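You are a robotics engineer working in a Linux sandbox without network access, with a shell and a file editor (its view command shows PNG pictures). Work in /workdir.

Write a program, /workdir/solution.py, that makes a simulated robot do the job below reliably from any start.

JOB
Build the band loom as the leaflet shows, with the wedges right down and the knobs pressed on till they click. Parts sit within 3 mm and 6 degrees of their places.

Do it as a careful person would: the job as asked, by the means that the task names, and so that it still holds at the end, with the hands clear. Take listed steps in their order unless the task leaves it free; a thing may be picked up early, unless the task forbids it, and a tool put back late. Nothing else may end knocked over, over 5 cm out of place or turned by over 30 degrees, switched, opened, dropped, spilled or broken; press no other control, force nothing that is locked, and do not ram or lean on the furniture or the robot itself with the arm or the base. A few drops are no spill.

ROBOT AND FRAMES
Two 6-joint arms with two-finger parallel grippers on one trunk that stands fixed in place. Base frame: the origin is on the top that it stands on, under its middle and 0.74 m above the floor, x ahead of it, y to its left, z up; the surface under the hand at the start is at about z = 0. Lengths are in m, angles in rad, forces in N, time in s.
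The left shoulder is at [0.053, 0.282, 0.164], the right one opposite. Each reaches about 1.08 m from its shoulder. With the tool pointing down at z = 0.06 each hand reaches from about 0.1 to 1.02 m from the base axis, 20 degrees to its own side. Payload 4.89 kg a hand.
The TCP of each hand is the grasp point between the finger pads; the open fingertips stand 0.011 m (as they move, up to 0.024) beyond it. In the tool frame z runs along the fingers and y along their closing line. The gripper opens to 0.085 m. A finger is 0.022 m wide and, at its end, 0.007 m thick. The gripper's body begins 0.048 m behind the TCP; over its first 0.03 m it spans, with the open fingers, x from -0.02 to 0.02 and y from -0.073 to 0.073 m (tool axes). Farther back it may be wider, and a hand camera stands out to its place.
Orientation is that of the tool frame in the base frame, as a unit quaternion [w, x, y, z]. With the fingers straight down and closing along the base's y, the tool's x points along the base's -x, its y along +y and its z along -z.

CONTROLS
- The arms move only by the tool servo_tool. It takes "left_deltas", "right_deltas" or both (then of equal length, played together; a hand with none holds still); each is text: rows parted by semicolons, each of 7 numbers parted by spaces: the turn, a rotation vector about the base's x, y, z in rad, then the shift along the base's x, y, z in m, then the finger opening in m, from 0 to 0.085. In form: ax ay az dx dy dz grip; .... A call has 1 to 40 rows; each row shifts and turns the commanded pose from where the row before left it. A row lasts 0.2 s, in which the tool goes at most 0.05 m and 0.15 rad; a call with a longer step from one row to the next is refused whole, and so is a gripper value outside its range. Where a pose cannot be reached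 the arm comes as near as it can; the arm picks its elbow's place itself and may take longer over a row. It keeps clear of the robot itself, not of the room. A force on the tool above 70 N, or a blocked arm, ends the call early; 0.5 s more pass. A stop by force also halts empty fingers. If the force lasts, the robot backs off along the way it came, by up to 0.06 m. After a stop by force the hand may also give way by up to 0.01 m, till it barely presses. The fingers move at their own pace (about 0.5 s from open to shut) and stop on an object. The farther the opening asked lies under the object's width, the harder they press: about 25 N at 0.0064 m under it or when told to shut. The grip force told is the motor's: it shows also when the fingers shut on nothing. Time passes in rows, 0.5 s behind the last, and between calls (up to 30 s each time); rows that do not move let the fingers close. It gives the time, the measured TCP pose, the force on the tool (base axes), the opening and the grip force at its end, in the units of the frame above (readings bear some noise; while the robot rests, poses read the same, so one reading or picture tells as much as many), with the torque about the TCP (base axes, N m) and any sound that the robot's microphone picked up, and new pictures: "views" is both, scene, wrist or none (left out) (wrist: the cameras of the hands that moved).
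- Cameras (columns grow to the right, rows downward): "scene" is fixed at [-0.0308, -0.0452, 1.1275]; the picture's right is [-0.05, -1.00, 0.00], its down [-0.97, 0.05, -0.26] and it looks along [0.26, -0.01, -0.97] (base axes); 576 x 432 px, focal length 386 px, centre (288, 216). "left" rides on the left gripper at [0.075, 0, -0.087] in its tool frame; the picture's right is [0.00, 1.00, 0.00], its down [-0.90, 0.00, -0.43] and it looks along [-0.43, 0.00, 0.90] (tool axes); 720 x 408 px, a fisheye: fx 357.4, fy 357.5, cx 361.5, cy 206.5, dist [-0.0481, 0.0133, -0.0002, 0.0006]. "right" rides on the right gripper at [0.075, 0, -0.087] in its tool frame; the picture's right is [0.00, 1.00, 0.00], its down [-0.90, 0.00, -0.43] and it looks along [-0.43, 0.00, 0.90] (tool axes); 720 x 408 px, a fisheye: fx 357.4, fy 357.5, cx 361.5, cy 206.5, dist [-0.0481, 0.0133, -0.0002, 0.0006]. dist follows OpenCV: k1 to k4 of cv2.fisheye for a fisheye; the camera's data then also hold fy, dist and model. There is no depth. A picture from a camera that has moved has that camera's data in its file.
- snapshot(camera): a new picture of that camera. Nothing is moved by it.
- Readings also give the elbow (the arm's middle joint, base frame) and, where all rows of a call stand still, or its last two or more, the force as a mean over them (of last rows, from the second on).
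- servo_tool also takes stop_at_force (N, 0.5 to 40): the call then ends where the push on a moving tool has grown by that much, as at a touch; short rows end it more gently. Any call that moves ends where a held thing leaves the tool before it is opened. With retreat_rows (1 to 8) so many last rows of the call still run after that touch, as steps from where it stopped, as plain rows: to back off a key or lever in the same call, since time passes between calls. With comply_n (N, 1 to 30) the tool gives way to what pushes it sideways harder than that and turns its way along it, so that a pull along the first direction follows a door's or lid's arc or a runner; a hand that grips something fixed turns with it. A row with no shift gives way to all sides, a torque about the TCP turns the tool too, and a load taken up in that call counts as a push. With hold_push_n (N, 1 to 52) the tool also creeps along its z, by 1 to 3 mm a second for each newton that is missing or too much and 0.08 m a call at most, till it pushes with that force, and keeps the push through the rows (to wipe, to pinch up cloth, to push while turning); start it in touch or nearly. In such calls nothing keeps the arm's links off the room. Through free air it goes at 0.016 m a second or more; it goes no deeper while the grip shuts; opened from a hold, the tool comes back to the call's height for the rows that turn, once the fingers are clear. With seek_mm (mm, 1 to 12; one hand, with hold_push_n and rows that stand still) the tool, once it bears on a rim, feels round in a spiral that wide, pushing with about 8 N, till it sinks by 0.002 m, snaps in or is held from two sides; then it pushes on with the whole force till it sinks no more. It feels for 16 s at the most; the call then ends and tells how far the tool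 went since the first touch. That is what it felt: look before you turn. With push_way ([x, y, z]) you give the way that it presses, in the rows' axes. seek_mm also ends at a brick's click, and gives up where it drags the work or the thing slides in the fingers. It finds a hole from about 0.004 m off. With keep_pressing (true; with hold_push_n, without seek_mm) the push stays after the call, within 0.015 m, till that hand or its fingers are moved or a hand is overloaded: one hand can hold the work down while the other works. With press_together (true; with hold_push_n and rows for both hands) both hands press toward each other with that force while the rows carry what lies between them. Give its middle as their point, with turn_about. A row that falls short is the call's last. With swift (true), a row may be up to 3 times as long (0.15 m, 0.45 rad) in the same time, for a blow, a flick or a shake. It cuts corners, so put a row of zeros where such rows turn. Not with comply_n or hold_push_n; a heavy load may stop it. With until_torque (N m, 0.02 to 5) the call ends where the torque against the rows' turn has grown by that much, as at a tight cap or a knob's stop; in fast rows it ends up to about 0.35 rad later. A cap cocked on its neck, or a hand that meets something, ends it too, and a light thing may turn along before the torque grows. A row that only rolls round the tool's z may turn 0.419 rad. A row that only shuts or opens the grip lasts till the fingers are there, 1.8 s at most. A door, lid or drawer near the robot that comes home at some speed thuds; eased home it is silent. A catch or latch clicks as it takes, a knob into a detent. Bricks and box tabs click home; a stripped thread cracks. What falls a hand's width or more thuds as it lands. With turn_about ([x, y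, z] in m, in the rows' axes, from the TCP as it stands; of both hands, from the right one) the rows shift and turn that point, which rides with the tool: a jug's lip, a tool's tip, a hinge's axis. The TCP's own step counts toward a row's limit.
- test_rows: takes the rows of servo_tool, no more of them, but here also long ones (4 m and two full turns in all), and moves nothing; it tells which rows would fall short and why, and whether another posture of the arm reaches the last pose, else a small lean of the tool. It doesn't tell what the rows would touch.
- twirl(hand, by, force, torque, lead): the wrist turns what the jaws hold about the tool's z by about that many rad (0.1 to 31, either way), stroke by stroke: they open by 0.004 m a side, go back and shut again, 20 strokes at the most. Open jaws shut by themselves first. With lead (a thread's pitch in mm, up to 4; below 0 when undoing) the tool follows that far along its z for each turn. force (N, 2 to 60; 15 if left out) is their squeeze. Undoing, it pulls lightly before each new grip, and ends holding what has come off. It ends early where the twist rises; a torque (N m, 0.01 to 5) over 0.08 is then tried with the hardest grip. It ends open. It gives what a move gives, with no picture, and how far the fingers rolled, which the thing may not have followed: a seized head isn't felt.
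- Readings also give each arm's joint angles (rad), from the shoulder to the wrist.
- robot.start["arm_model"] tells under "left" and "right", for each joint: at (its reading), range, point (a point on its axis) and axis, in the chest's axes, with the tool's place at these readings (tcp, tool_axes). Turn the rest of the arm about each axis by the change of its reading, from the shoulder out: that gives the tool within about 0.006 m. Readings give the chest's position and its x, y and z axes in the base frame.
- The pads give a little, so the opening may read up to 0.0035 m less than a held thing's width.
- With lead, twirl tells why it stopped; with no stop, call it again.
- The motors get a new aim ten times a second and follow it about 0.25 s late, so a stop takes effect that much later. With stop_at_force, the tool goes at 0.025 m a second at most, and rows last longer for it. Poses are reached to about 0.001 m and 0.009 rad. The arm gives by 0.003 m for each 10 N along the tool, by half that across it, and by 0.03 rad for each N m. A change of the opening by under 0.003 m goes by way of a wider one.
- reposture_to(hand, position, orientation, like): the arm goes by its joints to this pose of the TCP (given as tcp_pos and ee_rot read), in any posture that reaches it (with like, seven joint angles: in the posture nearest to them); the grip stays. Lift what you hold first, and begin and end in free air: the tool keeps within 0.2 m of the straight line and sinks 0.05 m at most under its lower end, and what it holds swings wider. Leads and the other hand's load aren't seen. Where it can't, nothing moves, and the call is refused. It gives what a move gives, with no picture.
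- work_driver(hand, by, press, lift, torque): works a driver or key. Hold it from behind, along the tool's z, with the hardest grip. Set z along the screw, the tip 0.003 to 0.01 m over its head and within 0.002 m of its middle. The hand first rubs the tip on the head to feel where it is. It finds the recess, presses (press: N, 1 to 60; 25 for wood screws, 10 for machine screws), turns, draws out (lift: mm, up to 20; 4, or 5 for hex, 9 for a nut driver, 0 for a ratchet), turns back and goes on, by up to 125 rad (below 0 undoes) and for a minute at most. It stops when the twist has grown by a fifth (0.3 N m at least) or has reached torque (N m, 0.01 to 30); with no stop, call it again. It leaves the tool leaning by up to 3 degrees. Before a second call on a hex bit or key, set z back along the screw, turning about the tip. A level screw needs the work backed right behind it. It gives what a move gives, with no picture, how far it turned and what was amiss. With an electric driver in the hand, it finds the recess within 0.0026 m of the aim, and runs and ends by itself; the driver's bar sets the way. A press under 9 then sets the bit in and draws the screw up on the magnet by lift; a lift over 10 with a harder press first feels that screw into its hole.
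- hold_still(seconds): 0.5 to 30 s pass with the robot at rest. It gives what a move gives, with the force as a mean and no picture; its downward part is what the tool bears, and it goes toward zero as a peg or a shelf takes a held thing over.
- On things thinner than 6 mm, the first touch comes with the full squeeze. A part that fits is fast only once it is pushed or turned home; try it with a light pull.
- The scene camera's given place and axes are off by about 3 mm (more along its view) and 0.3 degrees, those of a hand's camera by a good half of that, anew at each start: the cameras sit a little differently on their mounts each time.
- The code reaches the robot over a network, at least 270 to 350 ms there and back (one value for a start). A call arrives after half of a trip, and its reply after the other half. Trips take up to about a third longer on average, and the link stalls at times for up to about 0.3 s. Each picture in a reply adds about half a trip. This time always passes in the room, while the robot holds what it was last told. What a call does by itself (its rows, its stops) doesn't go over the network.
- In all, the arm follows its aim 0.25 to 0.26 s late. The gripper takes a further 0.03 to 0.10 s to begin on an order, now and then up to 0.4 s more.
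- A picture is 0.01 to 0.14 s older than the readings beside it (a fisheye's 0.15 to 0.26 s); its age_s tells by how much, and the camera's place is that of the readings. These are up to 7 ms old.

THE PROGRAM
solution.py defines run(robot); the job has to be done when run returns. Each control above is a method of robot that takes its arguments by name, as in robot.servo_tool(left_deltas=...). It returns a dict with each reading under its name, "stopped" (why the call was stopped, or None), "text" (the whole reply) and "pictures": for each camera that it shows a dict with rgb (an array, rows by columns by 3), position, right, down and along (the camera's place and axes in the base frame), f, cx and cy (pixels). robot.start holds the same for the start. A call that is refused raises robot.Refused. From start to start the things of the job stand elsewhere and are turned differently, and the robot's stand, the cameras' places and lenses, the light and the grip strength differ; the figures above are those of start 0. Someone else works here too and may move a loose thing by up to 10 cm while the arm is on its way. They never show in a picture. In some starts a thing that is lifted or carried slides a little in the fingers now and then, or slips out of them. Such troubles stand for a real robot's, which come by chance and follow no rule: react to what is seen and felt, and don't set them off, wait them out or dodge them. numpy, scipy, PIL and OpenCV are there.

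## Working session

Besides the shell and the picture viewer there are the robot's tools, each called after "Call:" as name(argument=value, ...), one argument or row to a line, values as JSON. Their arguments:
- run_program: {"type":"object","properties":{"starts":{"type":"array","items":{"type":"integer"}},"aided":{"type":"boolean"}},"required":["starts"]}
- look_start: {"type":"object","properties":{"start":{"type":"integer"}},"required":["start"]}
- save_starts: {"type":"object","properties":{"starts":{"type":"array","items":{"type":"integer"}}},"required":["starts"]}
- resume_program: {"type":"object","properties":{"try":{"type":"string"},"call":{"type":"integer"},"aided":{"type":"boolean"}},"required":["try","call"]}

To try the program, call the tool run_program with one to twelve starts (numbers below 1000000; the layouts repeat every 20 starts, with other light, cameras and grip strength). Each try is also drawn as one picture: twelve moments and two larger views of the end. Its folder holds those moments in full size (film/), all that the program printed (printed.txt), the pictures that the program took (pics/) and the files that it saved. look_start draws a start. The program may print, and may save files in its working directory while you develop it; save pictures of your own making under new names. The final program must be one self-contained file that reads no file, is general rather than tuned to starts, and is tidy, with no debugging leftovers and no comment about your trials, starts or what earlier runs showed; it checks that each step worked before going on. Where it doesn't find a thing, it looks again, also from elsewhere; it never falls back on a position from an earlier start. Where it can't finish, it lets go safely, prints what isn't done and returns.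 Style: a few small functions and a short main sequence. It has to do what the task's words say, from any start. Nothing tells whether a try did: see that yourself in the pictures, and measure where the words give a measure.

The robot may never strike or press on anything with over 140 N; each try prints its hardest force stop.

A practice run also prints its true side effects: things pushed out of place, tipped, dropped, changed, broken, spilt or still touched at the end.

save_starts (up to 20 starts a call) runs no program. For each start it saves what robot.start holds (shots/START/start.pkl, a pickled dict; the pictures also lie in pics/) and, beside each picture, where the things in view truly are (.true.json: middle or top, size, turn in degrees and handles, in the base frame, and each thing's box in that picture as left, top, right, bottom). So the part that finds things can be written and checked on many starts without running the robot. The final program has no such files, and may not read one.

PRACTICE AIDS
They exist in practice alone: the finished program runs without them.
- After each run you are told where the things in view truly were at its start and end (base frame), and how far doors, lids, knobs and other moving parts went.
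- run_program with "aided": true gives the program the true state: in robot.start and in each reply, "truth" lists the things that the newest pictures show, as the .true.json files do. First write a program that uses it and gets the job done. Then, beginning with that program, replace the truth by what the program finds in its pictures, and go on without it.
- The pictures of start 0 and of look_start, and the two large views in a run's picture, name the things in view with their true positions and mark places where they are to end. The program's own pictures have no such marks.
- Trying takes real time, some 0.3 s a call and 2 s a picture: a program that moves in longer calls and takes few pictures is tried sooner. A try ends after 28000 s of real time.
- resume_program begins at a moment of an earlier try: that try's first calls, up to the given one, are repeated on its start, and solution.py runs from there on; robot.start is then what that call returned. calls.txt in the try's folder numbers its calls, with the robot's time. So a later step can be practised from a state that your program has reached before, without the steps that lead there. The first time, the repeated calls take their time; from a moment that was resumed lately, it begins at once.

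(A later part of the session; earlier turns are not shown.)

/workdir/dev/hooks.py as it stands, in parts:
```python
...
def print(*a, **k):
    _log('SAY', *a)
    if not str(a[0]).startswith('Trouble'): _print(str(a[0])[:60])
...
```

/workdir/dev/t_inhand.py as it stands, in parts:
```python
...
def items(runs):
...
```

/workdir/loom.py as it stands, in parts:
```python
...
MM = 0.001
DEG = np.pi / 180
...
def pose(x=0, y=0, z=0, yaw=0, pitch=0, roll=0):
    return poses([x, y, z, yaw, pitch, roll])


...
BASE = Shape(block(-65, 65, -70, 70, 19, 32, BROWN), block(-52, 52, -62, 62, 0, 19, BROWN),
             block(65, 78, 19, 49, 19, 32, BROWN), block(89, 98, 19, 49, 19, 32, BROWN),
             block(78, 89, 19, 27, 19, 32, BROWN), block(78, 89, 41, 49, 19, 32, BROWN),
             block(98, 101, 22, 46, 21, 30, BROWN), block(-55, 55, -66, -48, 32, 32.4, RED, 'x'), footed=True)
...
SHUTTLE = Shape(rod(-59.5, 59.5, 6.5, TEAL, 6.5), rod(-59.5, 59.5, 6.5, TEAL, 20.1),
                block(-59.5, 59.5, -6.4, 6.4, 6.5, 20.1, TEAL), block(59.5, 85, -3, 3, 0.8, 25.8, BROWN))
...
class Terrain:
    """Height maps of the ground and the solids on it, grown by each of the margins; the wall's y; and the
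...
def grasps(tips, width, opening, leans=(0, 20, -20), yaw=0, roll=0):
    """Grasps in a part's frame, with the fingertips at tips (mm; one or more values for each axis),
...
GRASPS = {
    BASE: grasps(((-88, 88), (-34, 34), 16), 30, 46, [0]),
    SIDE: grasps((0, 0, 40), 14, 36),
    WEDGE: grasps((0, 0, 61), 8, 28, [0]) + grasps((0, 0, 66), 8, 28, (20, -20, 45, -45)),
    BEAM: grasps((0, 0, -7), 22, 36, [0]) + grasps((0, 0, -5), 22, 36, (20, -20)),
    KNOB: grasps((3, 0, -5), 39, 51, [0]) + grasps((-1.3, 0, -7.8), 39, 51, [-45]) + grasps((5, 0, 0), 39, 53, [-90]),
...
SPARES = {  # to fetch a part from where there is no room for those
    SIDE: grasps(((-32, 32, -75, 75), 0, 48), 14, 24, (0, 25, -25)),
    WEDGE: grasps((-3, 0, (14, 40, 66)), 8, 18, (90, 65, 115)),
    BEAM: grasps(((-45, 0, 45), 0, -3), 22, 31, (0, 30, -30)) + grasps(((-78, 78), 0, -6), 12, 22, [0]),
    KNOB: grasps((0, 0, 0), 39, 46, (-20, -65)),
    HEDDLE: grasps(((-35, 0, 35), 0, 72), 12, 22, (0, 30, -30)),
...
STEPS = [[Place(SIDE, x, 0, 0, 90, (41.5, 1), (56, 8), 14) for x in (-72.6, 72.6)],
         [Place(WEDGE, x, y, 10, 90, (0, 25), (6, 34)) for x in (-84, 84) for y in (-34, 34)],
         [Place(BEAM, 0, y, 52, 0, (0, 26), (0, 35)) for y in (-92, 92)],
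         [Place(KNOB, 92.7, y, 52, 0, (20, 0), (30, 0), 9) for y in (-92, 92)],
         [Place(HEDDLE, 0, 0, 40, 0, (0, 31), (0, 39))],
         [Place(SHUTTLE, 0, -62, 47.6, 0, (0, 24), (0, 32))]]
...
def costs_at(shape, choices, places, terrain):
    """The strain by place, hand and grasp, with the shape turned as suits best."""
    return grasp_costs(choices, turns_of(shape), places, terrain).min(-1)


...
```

Call:
run_program(
  starts=[300,301,302,303,304,305,306,307,308,309],
)

```text
start 300: the program ran to its end; ended at 761 s after 264 calls; force stops 0; side effects: none; picture: runs/033_start300/film.png
truly, at the start (base frame, m): loom base middle [0.29, -0.06, 0.016], turned -102.0 degrees; loom side middle [0.296, 0.104, 0.033], turned -99.0 degrees; loom side middle [0.335, -0.229, 0.033], turned -88.0 degrees; loom wedge middle [0.159, 0.182, 0.045], turned -83.0 degrees; loom wedge middle [0.208, 0.188, 0.045], turned -83.0 degrees; loom wedge middle [0.258, 0.194, 0.045], turned -83.0 degrees; loom wedge middle [0.308, 0.2, 0.045], turned -83.0 degrees; heddle middle [0.225, 0.26, 0.05], turned 7.0 degrees; loom beam middle [0.318, -0.287, 0.02], turned -89.0 degrees; loom beam middle [0.319, -0.342, 0.02], turned -89.0 degrees; stick shuttle middle [0.269, -0.504, 0.014], turned 4.0 degrees; beam knob middle [0.441, 0.007, 0.008], turned -9.0 degrees; beam knob middle [0.463, -0.137, 0.008], turned -81.0 degrees; loom leaflet middle [0.599, -0.07, 0.133], turned -90.0 degrees; yarn peg middle [0.43, 0.38, 0.058], turned -90.0 degrees; beam holder middle [0.327, -0.339, 0.013], turned -89.0 degrees
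truly, at the end (base frame, m): loom base middle [0.277, -0.028, 0.016], turned -101.0 degrees; loom side middle [0.291, 0.044, 0.033], turned -102.0 degrees; loom side middle [0.264, -0.1, 0.033], turned -101.0 degrees; loom wedge middle [0.294, -0.117, 0.049], turned -101.0 degrees; loom wedge middle [0.228, -0.105, 0.049], turned -101.0 degrees; loom wedge middle [0.326, 0.048, 0.049], turned -102.0 degrees; loom wedge middle [0.26, 0.061, 0.049], turned -102.0 degrees; heddle middle [0.277, -0.027, 0.082], turned 79.0 degrees; loom beam middle [0.366, -0.054, 0.052], turned -11.0 degrees; loom beam middle [0.185, -0.019, 0.052], turned -11.0 degrees; stick shuttle middle [0.216, -0.018, 0.061], turned -101.0 degrees; beam knob middle [0.17, -0.102, 0.052], turned -11.0 degrees; beam knob middle [0.35, -0.138, 0.052], turned 169.0 degrees; yarn peg middle [0.43, 0.38, 0.058], turned -90.0 degrees; yarn peg middle [0.37, 0.38, 0.058], turned -90.0 degrees; yarn peg middle [0.31, 0.38, 0.058], turned -90.0 degrees
The loom is built.

start 301: the program ran to its end; ended at 784 s after 264 calls; force stops 0; side effects: none; picture: runs/033_start301/film.png
truly, at the start (base frame, m): loom base middle [0.301, 0.045, 0.016], turned -95.0 degrees; loom side middle [0.283, 0.209, 0.033], turned -82.0 degrees; loom side middle [0.338, -0.13, 0.033], turned -90.0 degrees; loom wedge middle [0.283, 0.289, 0.045], turned -72.0 degrees; loom wedge middle [0.331, 0.305, 0.045], turned -72.0 degrees; loom wedge middle [0.378, 0.32, 0.045], turned -72.0 degrees; loom wedge middle [0.426, 0.335, 0.045], turned -72.0 degrees; heddle middle [0.333, 0.379, 0.05], turned 18.0 degrees; loom beam middle [0.378, -0.217, 0.02], turned -109.0 degrees; loom beam middle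 [0.359, -0.269, 0.02], turned -109.0 degrees; stick shuttle middle [0.35, -0.322, 0.023], turned -19.0 degrees; beam knob middle [0.427, 0.048, 0.008], turned 115.0 degrees; beam knob middle [0.45, -0.024, 0.008], turned -94.0 degrees; loom leaflet middle [0.605, 0.064, 0.133], turned -89.0 degrees; yarn peg middle [0.43, 0.48, 0.058], turned -90.0 degrees; yarn peg middle [0.37, 0.48, 0.058], turned -90.0 degrees
truly, at the end (base frame, m): loom base middle [0.303, 0.047, 0.016], turned -95.0 degrees; loom side middle [0.308, 0.12, 0.033], turned -95.0 degrees; loom side middle [0.296, -0.026, 0.033], turned -94.0 degrees; loom wedge middle [0.262, -0.034, 0.049], turned -94.0 degrees; loom wedge middle [0.276, 0.134, 0.049], turned -95.0 degrees; loom wedge middle [0.343, 0.128, 0.049], turned -95.0 degrees; loom wedge middle [0.329, -0.04, 0.049], turned -95.0 degrees; heddle middle [0.302, 0.047, 0.082], turned 85.0 degrees; loom beam middle [0.393, 0.03, 0.052], turned -5.0 degrees; loom beam middle [0.21, 0.048, 0.052], turned -5.0 degrees; stick shuttle middle [0.24, 0.053, 0.061], turned -95.0 degrees; beam knob middle [0.386, -0.054, 0.052], turned 175.0 degrees; beam knob middle [0.203, -0.036, 0.052], turned -5.0 degrees; yarn peg middle [0.43, 0.48, 0.058], turned -90.0 degrees; yarn peg middle [0.37, 0.48, 0.058], turned -90.0 degrees; yarn peg middle [0.31, 0.48, 0.058], turned -90.0 degrees
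The loom is built.

start 302: the program ran to its end; ended at 744 s after 259 calls; force stops 0; side effects: none; picture: runs/033_start302/film.png
truly, at the start (base frame, m): loom base middle [0.241, -0.026, 0.016], turned -172.0 degrees; loom side middle [0.252, 0.135, 0.033], turned -87.0 degrees; loom side middle [0.225, -0.163, 0.033], turned -97.0 degrees; loom wedge middle [0.223, 0.242, 0.045], turned -105.0 degrees; loom wedge middle [0.271, 0.23, 0.045], turned -105.0 degrees; loom wedge middle [0.32, 0.217, 0.045], turned -105.0 degrees; loom wedge middle [0.368, 0.204, 0.045], turned -105.0 degrees; heddle middle [0.313, 0.291, 0.05], turned -15.0 degrees; loom beam middle [0.346, -0.245, 0.02], turned -90.0 degrees; loom beam middle [0.346, -0.3, 0.02], turned -90.0 degrees; stick shuttle middle [0.339, -0.45, 0.014], turned 19.0 degrees; beam knob middle [0.433, 0.076, 0.008], turned -81.0 degrees; beam knob middle [0.425, -0.127, 0.008], turned 177.0 degrees; loom leaflet middle [0.604, -0.045, 0.133], turned -86.0 degrees; beam holder middle [0.355, -0.297, 0.013], turned -90.0 degrees; yarn peg middle [0.43, 0.43, 0.058], turned -90.0 degrees
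truly, at the end (base frame, m): loom base middle [0.231, -0.029, 0.016], turned -172.0 degrees; loom side middle [0.159, -0.039, 0.033], turned -171.0 degrees; loom side middle [0.303, -0.018, 0.033], turned -171.0 degrees; loom wedge middle [0.153, -0.075, 0.049], turned -172.0 degrees; loom wedge middle [0.142, -0.008, 0.049], turned -171.0 degrees; loom wedge middle [0.319, -0.05, 0.049], turned -171.0 degrees; loom wedge middle [0.309, 0.017, 0.049], turned -172.0 degrees; heddle middle [0.231, -0.028, 0.082], turned 8.0 degrees; loom beam middle [0.237, -0.121, 0.052], turned -82.0 degrees; loom beam middle [0.207, 0.062, 0.052], turned -82.0 degrees; stick shuttle middle [0.222, 0.033, 0.061], turned 9.0 degrees; beam knob middle [0.123, 0.049, 0.052], turned 98.0 degrees; beam knob middle [0.153, -0.132, 0.052], turned 98.0 degrees; yarn peg middle [0.43, 0.43, 0.058], turned -90.0 degrees; yarn peg middle [0.37, 0.43, 0.058], turned -90.0 degrees; yarn peg middle [0.31, 0.43, 0.058], turned -90.0 degrees
The loom is built.

start 303: the program ran to its end; ended at 903 s after 301 calls; force stops 0; side effects: none; picture: runs/033_start303/film.png
truly, at the start (base frame, m): loom base middle [0.193, 0.031, 0.016], turned 112.0 degrees; loom side middle [0.325, 0.185, 0.033], turned -90.0 degrees; loom side middle [0.315, -0.138, 0.033], turned -87.0 degrees; loom wedge middle [0.223, 0.233, 0.045], turned -90.0 degrees; loom wedge middle [0.273, 0.233, 0.045], turned -90.0 degrees; loom wedge middle [0.323, 0.233, 0.045], turned -90.0 degrees; loom wedge middle [0.373, 0.234, 0.045], turned -90.0 degrees; heddle middle [0.297, 0.303, 0.05], turned 0.0 degrees; loom beam middle [0.316, -0.223, 0.02], turned -70.0 degrees; loom beam middle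 [0.335, -0.275, 0.02], turned -70.0 degrees; stick shuttle middle [0.361, -0.322, 0.023], turned 20.0 degrees; beam knob middle [0.365, 0.082, 0.008], turned -108.0 degrees; beam knob middle [0.343, 0.0, 0.008], turned 99.0 degrees; loom leaflet middle [0.602, 0.064, 0.133], turned -90.0 degrees; yarn peg middle [0.43, 0.48, 0.058], turned -90.0 degrees; yarn peg middle [0.37, 0.48, 0.058], turned -90.0 degrees
truly, at the end (base frame, m): loom base middle [0.234, -0.004, 0.016], turned 100.0 degrees; loom side middle [0.222, 0.068, 0.033], turned -80.0 degrees; loom side middle [0.246, -0.076, 0.033], turned -80.0 degrees; loom wedge middle [0.214, -0.093, 0.049], turned -80.0 degrees; loom wedge middle [0.281, -0.082, 0.049], turned -80.0 degrees; loom wedge middle [0.253, 0.085, 0.049], turned -80.0 degrees; loom wedge middle [0.186, 0.073, 0.049], turned -81.0 degrees; heddle middle [0.234, -0.005, 0.082], turned -80.0 degrees; loom beam middle [0.324, 0.02, 0.052], turned -170.0 degrees; loom beam middle [0.143, -0.013, 0.052], turned -171.0 degrees; stick shuttle middle [0.295, 0.007, 0.061], turned 100.0 degrees; beam knob middle [0.129, 0.071, 0.052], turned 9.0 degrees; beam knob middle [0.31, 0.103, 0.052], turned 10.0 degrees; yarn peg middle [0.43, 0.48, 0.058], turned -90.0 degrees; yarn peg middle [0.37, 0.48, 0.058], turned -90.0 degrees; yarn peg middle [0.31, 0.48, 0.058], turned -90.0 degrees
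Trouble: the grip missed the base.
Trouble: the wedge does not sit in its place.
The loom is built.

start 304: the program ran to its end; ended at 1755 s after 481 calls; force stops 0; side effects: none; picture: runs/033_start304/film.png
truly, at the start (base frame, m): loom base middle [0.285, 0.023, 0.016], turned -79.0 degrees; loom side middle [0.3, 0.212, 0.033], turned -89.0 degrees; loom side middle [0.325, -0.125, 0.033], turned -90.0 degrees; loom wedge middle [0.177, 0.306, 0.045], turned -102.0 degrees; loom wedge middle [0.226, 0.295, 0.045], turned -102.0 degrees; loom wedge middle [0.275, 0.285, 0.045], turned -102.0 degrees; loom wedge middle [0.324, 0.274, 0.045], turned -102.0 degrees; heddle middle [0.265, 0.358, 0.05], turned -12.0 degrees; loom beam middle [0.329, -0.183, 0.02], turned -96.0 degrees; loom beam middle [0.322, -0.238, 0.02], turned -96.0 degrees; stick shuttle middle [0.227, -0.397, 0.014], turned -168.0 degrees; beam knob middle [0.417, 0.145, 0.008], turned 180.0 degrees; beam knob middle [0.419, -0.029, 0.008], turned -98.0 degrees; loom leaflet middle [0.584, 0.07, 0.133], turned -91.0 degrees; beam holder middle [0.331, -0.236, 0.013], turned -96.0 degrees; yarn peg middle [0.43, 0.48, 0.058], turned -90.0 degrees
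truly, at the end (base frame, m): loom base middle [0.295, 0.053, 0.016], turned -85.0 degrees; loom side middle [0.288, 0.126, 0.033], turned -85.0 degrees; loom side middle [0.301, -0.02, 0.033], turned -84.0 degrees; loom wedge middle [0.269, -0.034, 0.049], turned -85.0 degrees; loom wedge middle [0.336, -0.028, 0.049], turned -85.0 degrees; loom wedge middle [0.254, 0.134, 0.049], turned -85.0 degrees; loom wedge middle [0.321, 0.14, 0.049], turned -86.0 degrees; heddle middle [0.295, 0.052, 0.082], turned -85.0 degrees; loom beam middle [0.204, 0.035, 0.052], turned 5.0 degrees; loom beam middle [0.387, 0.051, 0.052], turned 5.0 degrees; stick shuttle middle [0.229, 0.029, 0.063], turned 102.0 degrees; beam knob middle [0.212, -0.049, 0.052], turned -175.0 degrees; beam knob middle [0.395, -0.033, 0.052], turned -175.0 degrees; yarn peg middle [0.43, 0.48, 0.058], turned -90.0 degrees; yarn peg middle [0.37, 0.48, 0.058], turned -90.0 degrees; yarn peg middle [0.31, 0.48, 0.058], turned -90.0 degrees
Trouble: the shuttle does not sit in its place.
Trouble: no good spot was found for the shuttle.
Trouble: no good spot was found for the shuttle.
Trouble: no good spot was found for the shuttle.
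Trouble: no good spot was found for the shuttle.
Trouble: no good spot was found for the shuttle.
Trouble: no good spot was found for the shuttle.
Trouble: no good spot was found for the shuttle.
Trouble: no good spot was found for the shuttle.
Trouble: no good spot was found for the shuttle.
Trouble: no good spot was found for the shuttle.
Trouble: no good spot was found for the shuttle.
Trouble: no good spot was found for the shuttle.
Trouble: no good spot was found for the shuttle.
Trouble: no good spot was found for the shuttle.
Trouble: no good spot was found for the shuttle.
Not done: shuttle not in place.

start 305: the program ran to its end; ended at 910 s after 312 calls; force stops 0; side effects: none; picture: runs/033_start305/film.png
truly, at the start (base frame, m): loom base middle [0.183, -0.042, 0.016], turned 7.0 degrees; loom side middle [0.246, 0.103, 0.033], turned 89.0 degrees; loom side middle [0.394, -0.17, 0.033], turned -86.0 degrees; loom wedge middle [0.23, 0.21, 0.045], turned -68.0 degrees; loom wedge middle [0.276, 0.229, 0.045], turned -68.0 degrees; loom wedge middle [0.323, 0.247, 0.045], turned -68.0 degrees; loom wedge middle [0.369, 0.265, 0.045], turned -68.0 degrees; heddle middle [0.274, 0.303, 0.05], turned 22.0 degrees; loom beam middle [0.288, -0.246, 0.02], turned -86.0 degrees; loom beam middle [0.291, -0.301, 0.02], turned -86.0 degrees; stick shuttle middle [0.477, -0.364, 0.014], turned 29.0 degrees; beam knob middle [0.428, 0.076, 0.008], turned -74.0 degrees; beam knob middle [0.464, -0.098, 0.008], turned -106.0 degrees; loom leaflet middle [0.613, 0.096, 0.133], turned -91.0 degrees; yarn peg middle [0.43, 0.43, 0.058], turned -90.0 degrees; yarn peg middle [0.37, 0.43, 0.058], turned -90.0 degrees
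truly, at the end (base frame, m): loom base middle [0.259, -0.052, 0.016], turned 2.0 degrees; loom side middle [0.186, -0.054, 0.033], turned 2.0 degrees; loom side middle [0.332, -0.049, 0.033], turned -178.0 degrees; loom wedge middle [0.176, -0.088, 0.049], turned 2.0 degrees; loom wedge middle [0.345, -0.083, 0.049], turned 2.0 degrees; loom wedge middle [0.174, -0.02, 0.049], turned 2.0 degrees; loom wedge middle [0.342, -0.015, 0.049], turned 1.0 degrees; heddle middle [0.258, -0.052, 0.082], turned 2.0 degrees; loom beam middle [0.269, -0.143, 0.052], turned 92.0 degrees; loom beam middle [0.263, 0.04, 0.052], turned 92.0 degrees; stick shuttle middle [0.261, -0.114, 0.061], turned 2.0 degrees; beam knob middle [0.348, 0.043, 0.052], turned 92.0 degrees; beam knob middle [0.354, -0.14, 0.052], turned 92.0 degrees; yarn peg middle [0.43, 0.43, 0.058], turned -90.0 degrees; yarn peg middle [0.37, 0.43, 0.058], turned -90.0 degrees; yarn peg middle [0.31, 0.43, 0.058], turned -90.0 degrees
Trouble: the grip missed the knob.
Trouble: the knob does not sit in its place.
The loom is built.

start 306: the program ran to its end; ended at 818 s after 279 calls; force stops 0; side effects: none; picture: runs/033_start306/film.png
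truly, at the start (base frame, m): loom base middle [0.303, -0.051, 0.016], turned -105.0 degrees; loom side middle [0.161, -0.054, 0.033], turned -9.0 degrees; loom side middle [0.321, -0.227, 0.033], turned -92.0 degrees; loom wedge middle [0.14, 0.206, 0.045], turned -110.0 degrees; loom wedge middle [0.187, 0.189, 0.045], turned -110.0 degrees; loom wedge middle [0.234, 0.172, 0.045], turned -110.0 degrees; loom wedge middle [0.281, 0.156, 0.045], turned -110.0 degrees; heddle middle [0.234, 0.247, 0.05], turned -20.0 degrees; loom beam middle [0.334, -0.29, 0.02], turned -91.0 degrees; loom beam middle [0.333, -0.345, 0.02], turned -91.0 degrees; stick shuttle middle [0.471, -0.453, 0.014], turned -2.0 degrees; beam knob middle [0.442, -0.088, 0.008], turned 158.0 degrees; beam knob middle [0.452, -0.155, 0.008], turned 19.0 degrees; yarn peg middle [0.43, 0.38, 0.058], turned -90.0 degrees; yarn peg middle [0.37, 0.38, 0.058], turned -90.0 degrees; loom leaflet middle [0.599, -0.07, 0.133], turned -90.0 degrees
truly, at the end (base frame, m): loom base middle [0.314, -0.047, 0.016], turned -103.0 degrees; loom side middle [0.33, 0.025, 0.033], turned 77.0 degrees; loom side middle [0.298, -0.118, 0.033], turned -102.0 degrees; loom wedge middle [0.328, -0.136, 0.049], turned -103.0 degrees; loom wedge middle [0.262, -0.121, 0.049], turned -102.0 degrees; loom wedge middle [0.365, 0.028, 0.049], turned -103.0 degrees; loom wedge middle [0.299, 0.043, 0.049], turned -103.0 degrees; heddle middle [0.315, -0.046, 0.082], turned -103.0 degrees; loom beam middle [0.402, -0.074, 0.052], turned -12.0 degrees; loom beam middle [0.223, -0.032, 0.052], turned -12.0 degrees; stick shuttle middle [0.254, -0.033, 0.061], turned 77.0 degrees; beam knob middle [0.384, -0.157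, 0.052], turned 168.0 degrees; beam knob middle [0.205, -0.115, 0.052], turned 168.0 degrees; yarn peg middle [0.43, 0.38, 0.058], turned -90.0 degrees; yarn peg middle [0.37, 0.38, 0.058], turned -90.0 degrees; yarn peg middle [0.31, 0.38, 0.058], turned -90.0 degrees
The loom is built.

start 307: the program ran to its end; ended at 1000 s after 329 calls; force stops 0; side effects: none; picture: runs/033_start307/film.png
truly, at the start (base frame, m): loom base middle [0.306, 0.079, 0.016], turned -95.0 degrees; loom side middle [0.152, 0.271, 0.033], turned 173.0 degrees; loom side middle [0.195, -0.097, 0.033], turned -107.0 degrees; loom wedge middle [0.291, 0.258, 0.045], turned -81.0 degrees; loom wedge middle [0.341, 0.266, 0.045], turned -81.0 degrees; loom wedge middle [0.39, 0.274, 0.045], turned -81.0 degrees; loom wedge middle [0.439, 0.282, 0.045], turned -81.0 degrees; heddle middle [0.355, 0.339, 0.05], turned 9.0 degrees; loom beam middle [0.26, -0.193, 0.02], turned -99.0 degrees; loom beam middle [0.251, -0.248, 0.02], turned -99.0 degrees; stick shuttle middle [0.205, -0.373, 0.014], turned -14.0 degrees; beam knob middle [0.432, 0.12, 0.008], turned 24.0 degrees; beam knob middle [0.394, -0.069, 0.008], turned 73.0 degrees; loom leaflet middle [0.578, 0.042, 0.133], turned -91.0 degrees; yarn peg middle [0.43, 0.48, 0.058], turned -90.0 degrees; yarn peg middle [0.37, 0.48, 0.058], turned -90.0 degrees
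truly, at the end (base frame, m): loom base middle [0.263, 0.062, 0.016], turned -105.0 degrees; loom side middle [0.283, 0.132, 0.033], turned -106.0 degrees; loom side middle [0.244, -0.008, 0.033], turned -105.0 degrees; loom wedge middle [0.208, -0.01, 0.049], turned -105.0 degrees; loom wedge middle [0.318, 0.134, 0.049], turned -105.0 degrees; loom wedge middle [0.253, 0.152, 0.049], turned -106.0 degrees; loom wedge middle [0.274, -0.028, 0.049], turned -105.0 degrees; heddle middle [0.264, 0.063, 0.082], turned 74.0 degrees; loom beam middle [0.35, 0.029, 0.052], turned -15.0 degrees; loom beam middle [0.173, 0.08, 0.052], turned -15.0 degrees; stick shuttle middle [0.204, 0.079, 0.061], turned 75.0 degrees; beam knob middle [0.151, -0.002, 0.052], turned 165.0 degrees; beam knob middle [0.327, -0.053, 0.052], turned -15.0 degrees; yarn peg middle [0.43, 0.48, 0.058], turned -90.0 degrees; yarn peg middle [0.37, 0.48, 0.058], turned -90.0 degrees; yarn peg middle [0.31, 0.48, 0.058], turned -90.0 degrees
Trouble: the wedge slipped out of the hand.
The loom is built.

start 308: the program ran to its end; ended at 824 s after 294 calls; force stops 0; side effects: none; picture: runs/033_start308/film.png
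truly, at the start (base frame, m): loom base middle [0.295, -0.258, 0.016], turned -89.0 degrees; loom side middle [0.12, -0.23, 0.033], turned 37.0 degrees; loom side middle [0.294, -0.418, 0.033], turned 94.0 degrees; loom wedge middle [0.234, -0.01, 0.045], turned -87.0 degrees; loom wedge middle [0.284, -0.007, 0.045], turned -87.0 degrees; loom wedge middle [0.334, -0.004, 0.045], turned -87.0 degrees; loom wedge middle [0.383, -0.001, 0.045], turned -87.0 degrees; heddle middle [0.305, 0.064, 0.05], turned 3.0 degrees; loom beam middle [0.309, -0.48, 0.02], turned -94.0 degrees; loom beam middle [0.305, -0.535, 0.02], turned -94.0 degrees; stick shuttle middle [0.454, -0.661, 0.014], turned 173.0 degrees; beam knob middle [0.436, -0.134, 0.008], turned -168.0 degrees; beam knob middle [0.421, -0.248, 0.008], turned -70.0 degrees; loom leaflet middle [0.596, -0.229, 0.133], turned -92.0 degrees; wedge holder middle [0.306, 0.032, 0.014], turned -87.0 degrees; yarn peg middle [0.43, 0.18, 0.058], turned -90.0 degrees
truly, at the end (base frame, m): loom base middle [0.322, -0.219, 0.016], turned -61.0 degrees; loom side middle [0.287, -0.155, 0.033], turned -62.0 degrees; loom side middle [0.357, -0.283, 0.033], turned 119.0 degrees; loom wedge middle [0.251, -0.162, 0.049], turned -61.0 degrees; loom wedge middle [0.311, -0.129, 0.049], turned -61.0 degrees; loom wedge middle [0.332, -0.309, 0.049], turned -61.0 degrees; loom wedge middle [0.392, -0.277, 0.049], turned -61.0 degrees; heddle middle [0.321, -0.218, 0.082], turned -61.0 degrees; loom beam middle [0.406, -0.181, 0.052], turned 29.0 degrees; loom beam middle [0.245, -0.268, 0.052], turned 29.0 degrees; stick shuttle middle [0.269, -0.249, 0.061], turned 119.0 degrees; beam knob middle [0.285, -0.343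, 0.052], turned -151.0 degrees; beam knob middle [0.447, -0.255, 0.052], turned -151.0 degrees; axle post middle [0.43, 0.24, 0.059], turned -90.0 degrees; yarn peg middle [0.43, 0.18, 0.058], turned -90.0 degrees; yarn peg middle [0.37, 0.18, 0.058], turned -90.0 degrees
The loom is built.

start 309: the program ran to its end; ended at 826 s after 277 calls; force stops 0; side effects: none; picture: runs/033_start309/film.png
truly, at the start (base frame, m): loom base middle [0.249, -0.072, 0.016], turned 66.0 degrees; loom side middle [0.332, 0.091, 0.033], turned -88.0 degrees; loom side middle [0.325, -0.225, 0.033], turned -90.0 degrees; loom wedge middle [0.157, 0.145, 0.045], turned -80.0 degrees; loom wedge middle [0.206, 0.154, 0.045], turned -80.0 degrees; loom wedge middle [0.256, 0.162, 0.045], turned -80.0 degrees; loom wedge middle [0.305, 0.171, 0.045], turned -80.0 degrees; heddle middle [0.219, 0.227, 0.05], turned 10.0 degrees; loom beam middle [0.303, -0.277, 0.02], turned -92.0 degrees; loom beam middle [0.301, -0.332, 0.02], turned -92.0 degrees; stick shuttle middle [0.404, -0.474, 0.014], turned -152.0 degrees; beam knob middle [0.396, -0.056, 0.008], turned -98.0 degrees; beam knob middle [0.401, -0.148, 0.008], turned -94.0 degrees; loom leaflet middle [0.579, 0.018, 0.133], turned -87.0 degrees; yarn peg middle [0.43, 0.38, 0.058], turned -90.0 degrees; yarn peg middle [0.37, 0.38, 0.058], turned -90.0 degrees
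truly, at the end (base frame, m): loom base middle [0.243, -0.049, 0.016], turned 91.0 degrees; loom side middle [0.241, 0.024, 0.033], turned -89.0 degrees; loom side middle [0.244, -0.122, 0.033], turned -89.0 degrees; loom wedge middle [0.212, -0.134, 0.049], turned -88.0 degrees; loom wedge middle [0.28, -0.133, 0.049], turned -89.0 degrees; loom wedge middle [0.276, 0.036, 0.049], turned -89.0 degrees; loom wedge middle [0.208, 0.034, 0.049], turned -89.0 degrees; heddle middle [0.243, -0.048, 0.082], turned 91.0 degrees; loom beam middle [0.335, -0.04, 0.052], turned -179.0 degrees; loom beam middle [0.15, -0.042, 0.052], turned -179.0 degrees; stick shuttle middle [0.304, -0.047, 0.061], turned -89.0 degrees; beam knob middle [0.149, 0.042, 0.052], turned -179.0 degrees; beam knob middle [0.333, 0.044, 0.052], turned -179.0 degrees; yarn peg middle [0.43, 0.38, 0.058], turned -90.0 degrees; yarn peg middle [0.37, 0.38, 0.058], turned -90.0 degrees; yarn peg middle [0.31, 0.38, 0.058], turned -90.0 degrees
The loom is built.
```

```bash
cd /workdir; ls runs/033_start304/pics | wc -l; head -3 runs/033_start304/calls.txt | cut -c1-200; awk 'NR>=225 && NR<=330' runs/033_start304/calls.txt | cut -c1-70 | tr '\n' ';' | sed 's/  */ /g' | cut -c1-5000; ls runs/033_start304/pics | tail -n +100 | head -70 | tr '\n' ' '
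```

```text
328
1 2.9 s servo_tool
2 6.0 s servo_tool
3 13.2 s servo_tool
225 606.5 s snapshot;226 612.3 s servo_tool;227 612.7 s snapshot;228 617.6 s servo_tool;229 617.9 s snapshot;230 622.8 s servo_tool;231 623.1 s snapshot;232 628.1 s servo_tool;233 628.4 s snapshot;234 667.0 s servo_tool;235 671.4 s servo_tool;236 671.7 s snapshot;237 673.3 s servo_tool;238 679.2 s servo_tool;239 683.2 s servo_tool;240 684.2 s servo_tool;241 686.1 s servo_tool;242 692.2 s servo_tool;243 692.6 s snapshot;244 696.9 s servo_tool;245 697.2 s snapshot;246 701.5 s servo_tool;247 701.9 s snapshot;248 707.4 s servo_tool;249 707.7 s snapshot;250 738.4 s servo_tool;251 738.7 s snapshot;252 740.4 s servo_tool;253 746.2 s servo_tool;254 750.3 s servo_tool;255 751.3 s servo_tool;256 753.1 s servo_tool;257 758.7 s servo_tool;258 759.0 s snapshot;259 763.0 s servo_tool;260 763.3 s snapshot;261 768.2 s servo_tool;262 768.5 s snapshot;263 774.1 s servo_tool;264 774.4 s snapshot;265 802.7 s servo_tool;266 803.0 s snapshot;267 804.7 s servo_tool;268 810.6 s servo_tool;269 814.6 s servo_tool;270 815.7 s servo_tool;271 817.5 s servo_tool;272 823.0 s servo_tool;273 823.3 s snapshot;274 828.6 s servo_tool;275 829.0 s snapshot;276 833.9 s servo_tool;277 834.2 s snapshot;278 840.5 s servo_tool;279 840.8 s snapshot;280 872.8 s servo_tool;281 873.1 s snapshot;282 874.8 s servo_tool;283 880.6 s servo_tool;284 884.7 s servo_tool;285 885.7 s servo_tool;286 887.5 s servo_tool;287 894.2 s servo_tool;288 894.6 s snapshot;289 899.5 s servo_tool;290 899.8 s snapshot;291 904.1 s servo_tool;292 904.5 s snapshot;293 909.9 s servo_tool;294 910.2 s snapshot;295 940.3 s servo_tool;296 940.7 s snapshot;297 942.4 s servo_tool;298 948.2 s servo_tool;299 952.2 s servo_tool;300 953.3 s servo_tool;301 955.1 s servo_tool;302 961.2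 s servo_tool;303 961.6 s snapshot;304 965.5 s servo_tool;305 965.8 s snapshot;306 970.7 s servo_tool;307 971.1 s snapshot;308 976.8 s servo_tool;309 977.2 s snapshot;310 1005.9 s servo_tool;311 1006.3 s snapshot;312 1008.0 s servo_tool;313 1013.8 s servo_tool;314 1017.8 s servo_tool;315 1018.9 s servo_tool;316 1020.7 s servo_tool;317 1026.2 s servo_tool;318 1026.6 s snapshot;319 1032.1 s servo_tool;320 1032.4 s snapshot;321 1037.4 s servo_tool;322 1037.7 s snapshot;323 1042.6 s servo_tool;324 1043.0 s snapshot;325 1070.8 s servo_tool;326 1071.2 s snapshot;327 1072.8 s servo_tool;328 1078.7 s servo_tool;329 1082.7 s servo_tool;330 1083.8 s servo_tool;
196_right.png 199_right.json 199_right.png 203_right.json 203_right.png 211_right.json 211_right.png 214_left.json 214_left.png 220_left.json 220_left.png 223_left.json 223_left.png 227_left.json 227_left.png 235_left.json 235_left.png 237_left.json 237_left.png 243_left.json 243_left.png 248_left.json 248_left.png 251_right.json 251_right.png 257_right.json 257_right.png 264_right.json 264_right.png 266_right.json 266_right.png 269_right.json 269_right.png 271_right.json 271_right.png 273_right.json 273_right.png 277_left.json 277_left.png 284_left.json 284_left.png 286_left.json 286_left.png 288_left.json 288_left.png 291_left.json 291_left.png 293_left.json 293_left.png 301_left.json 301_left.png 303_left.json 303_left.png 305_left.json 305_left.png 307_left.json 307_left.png 310_left.json 310_left.png 317_left.json 317_left.png 319_left.json 319_left.png 321_left.json 321_left.png 323_left.json 323_left.png 326_left.json 326_left.png 333_left.json 
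```

View /workdir/runs/033_start304/film.png

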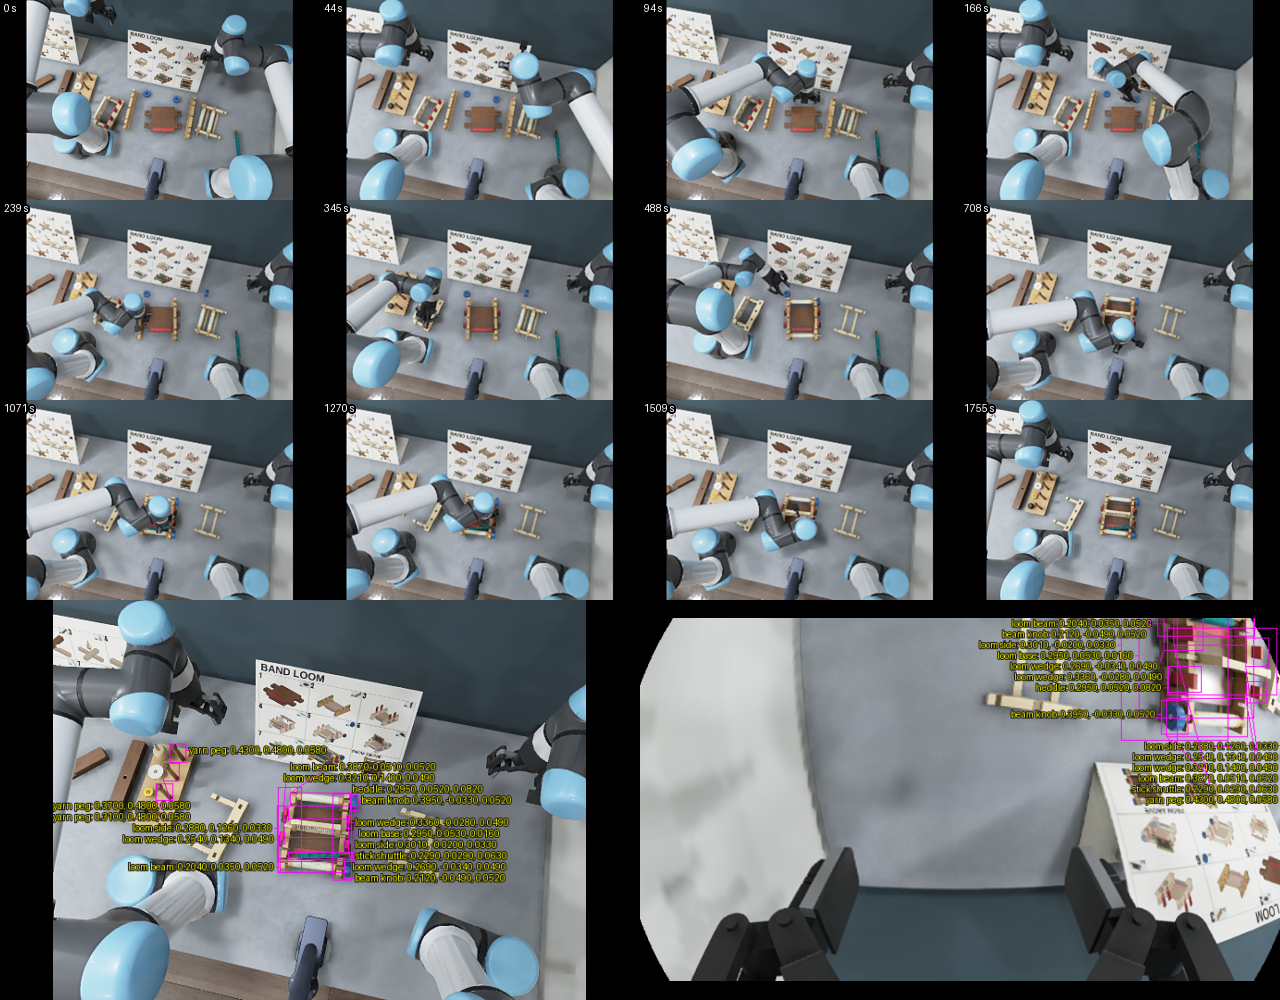

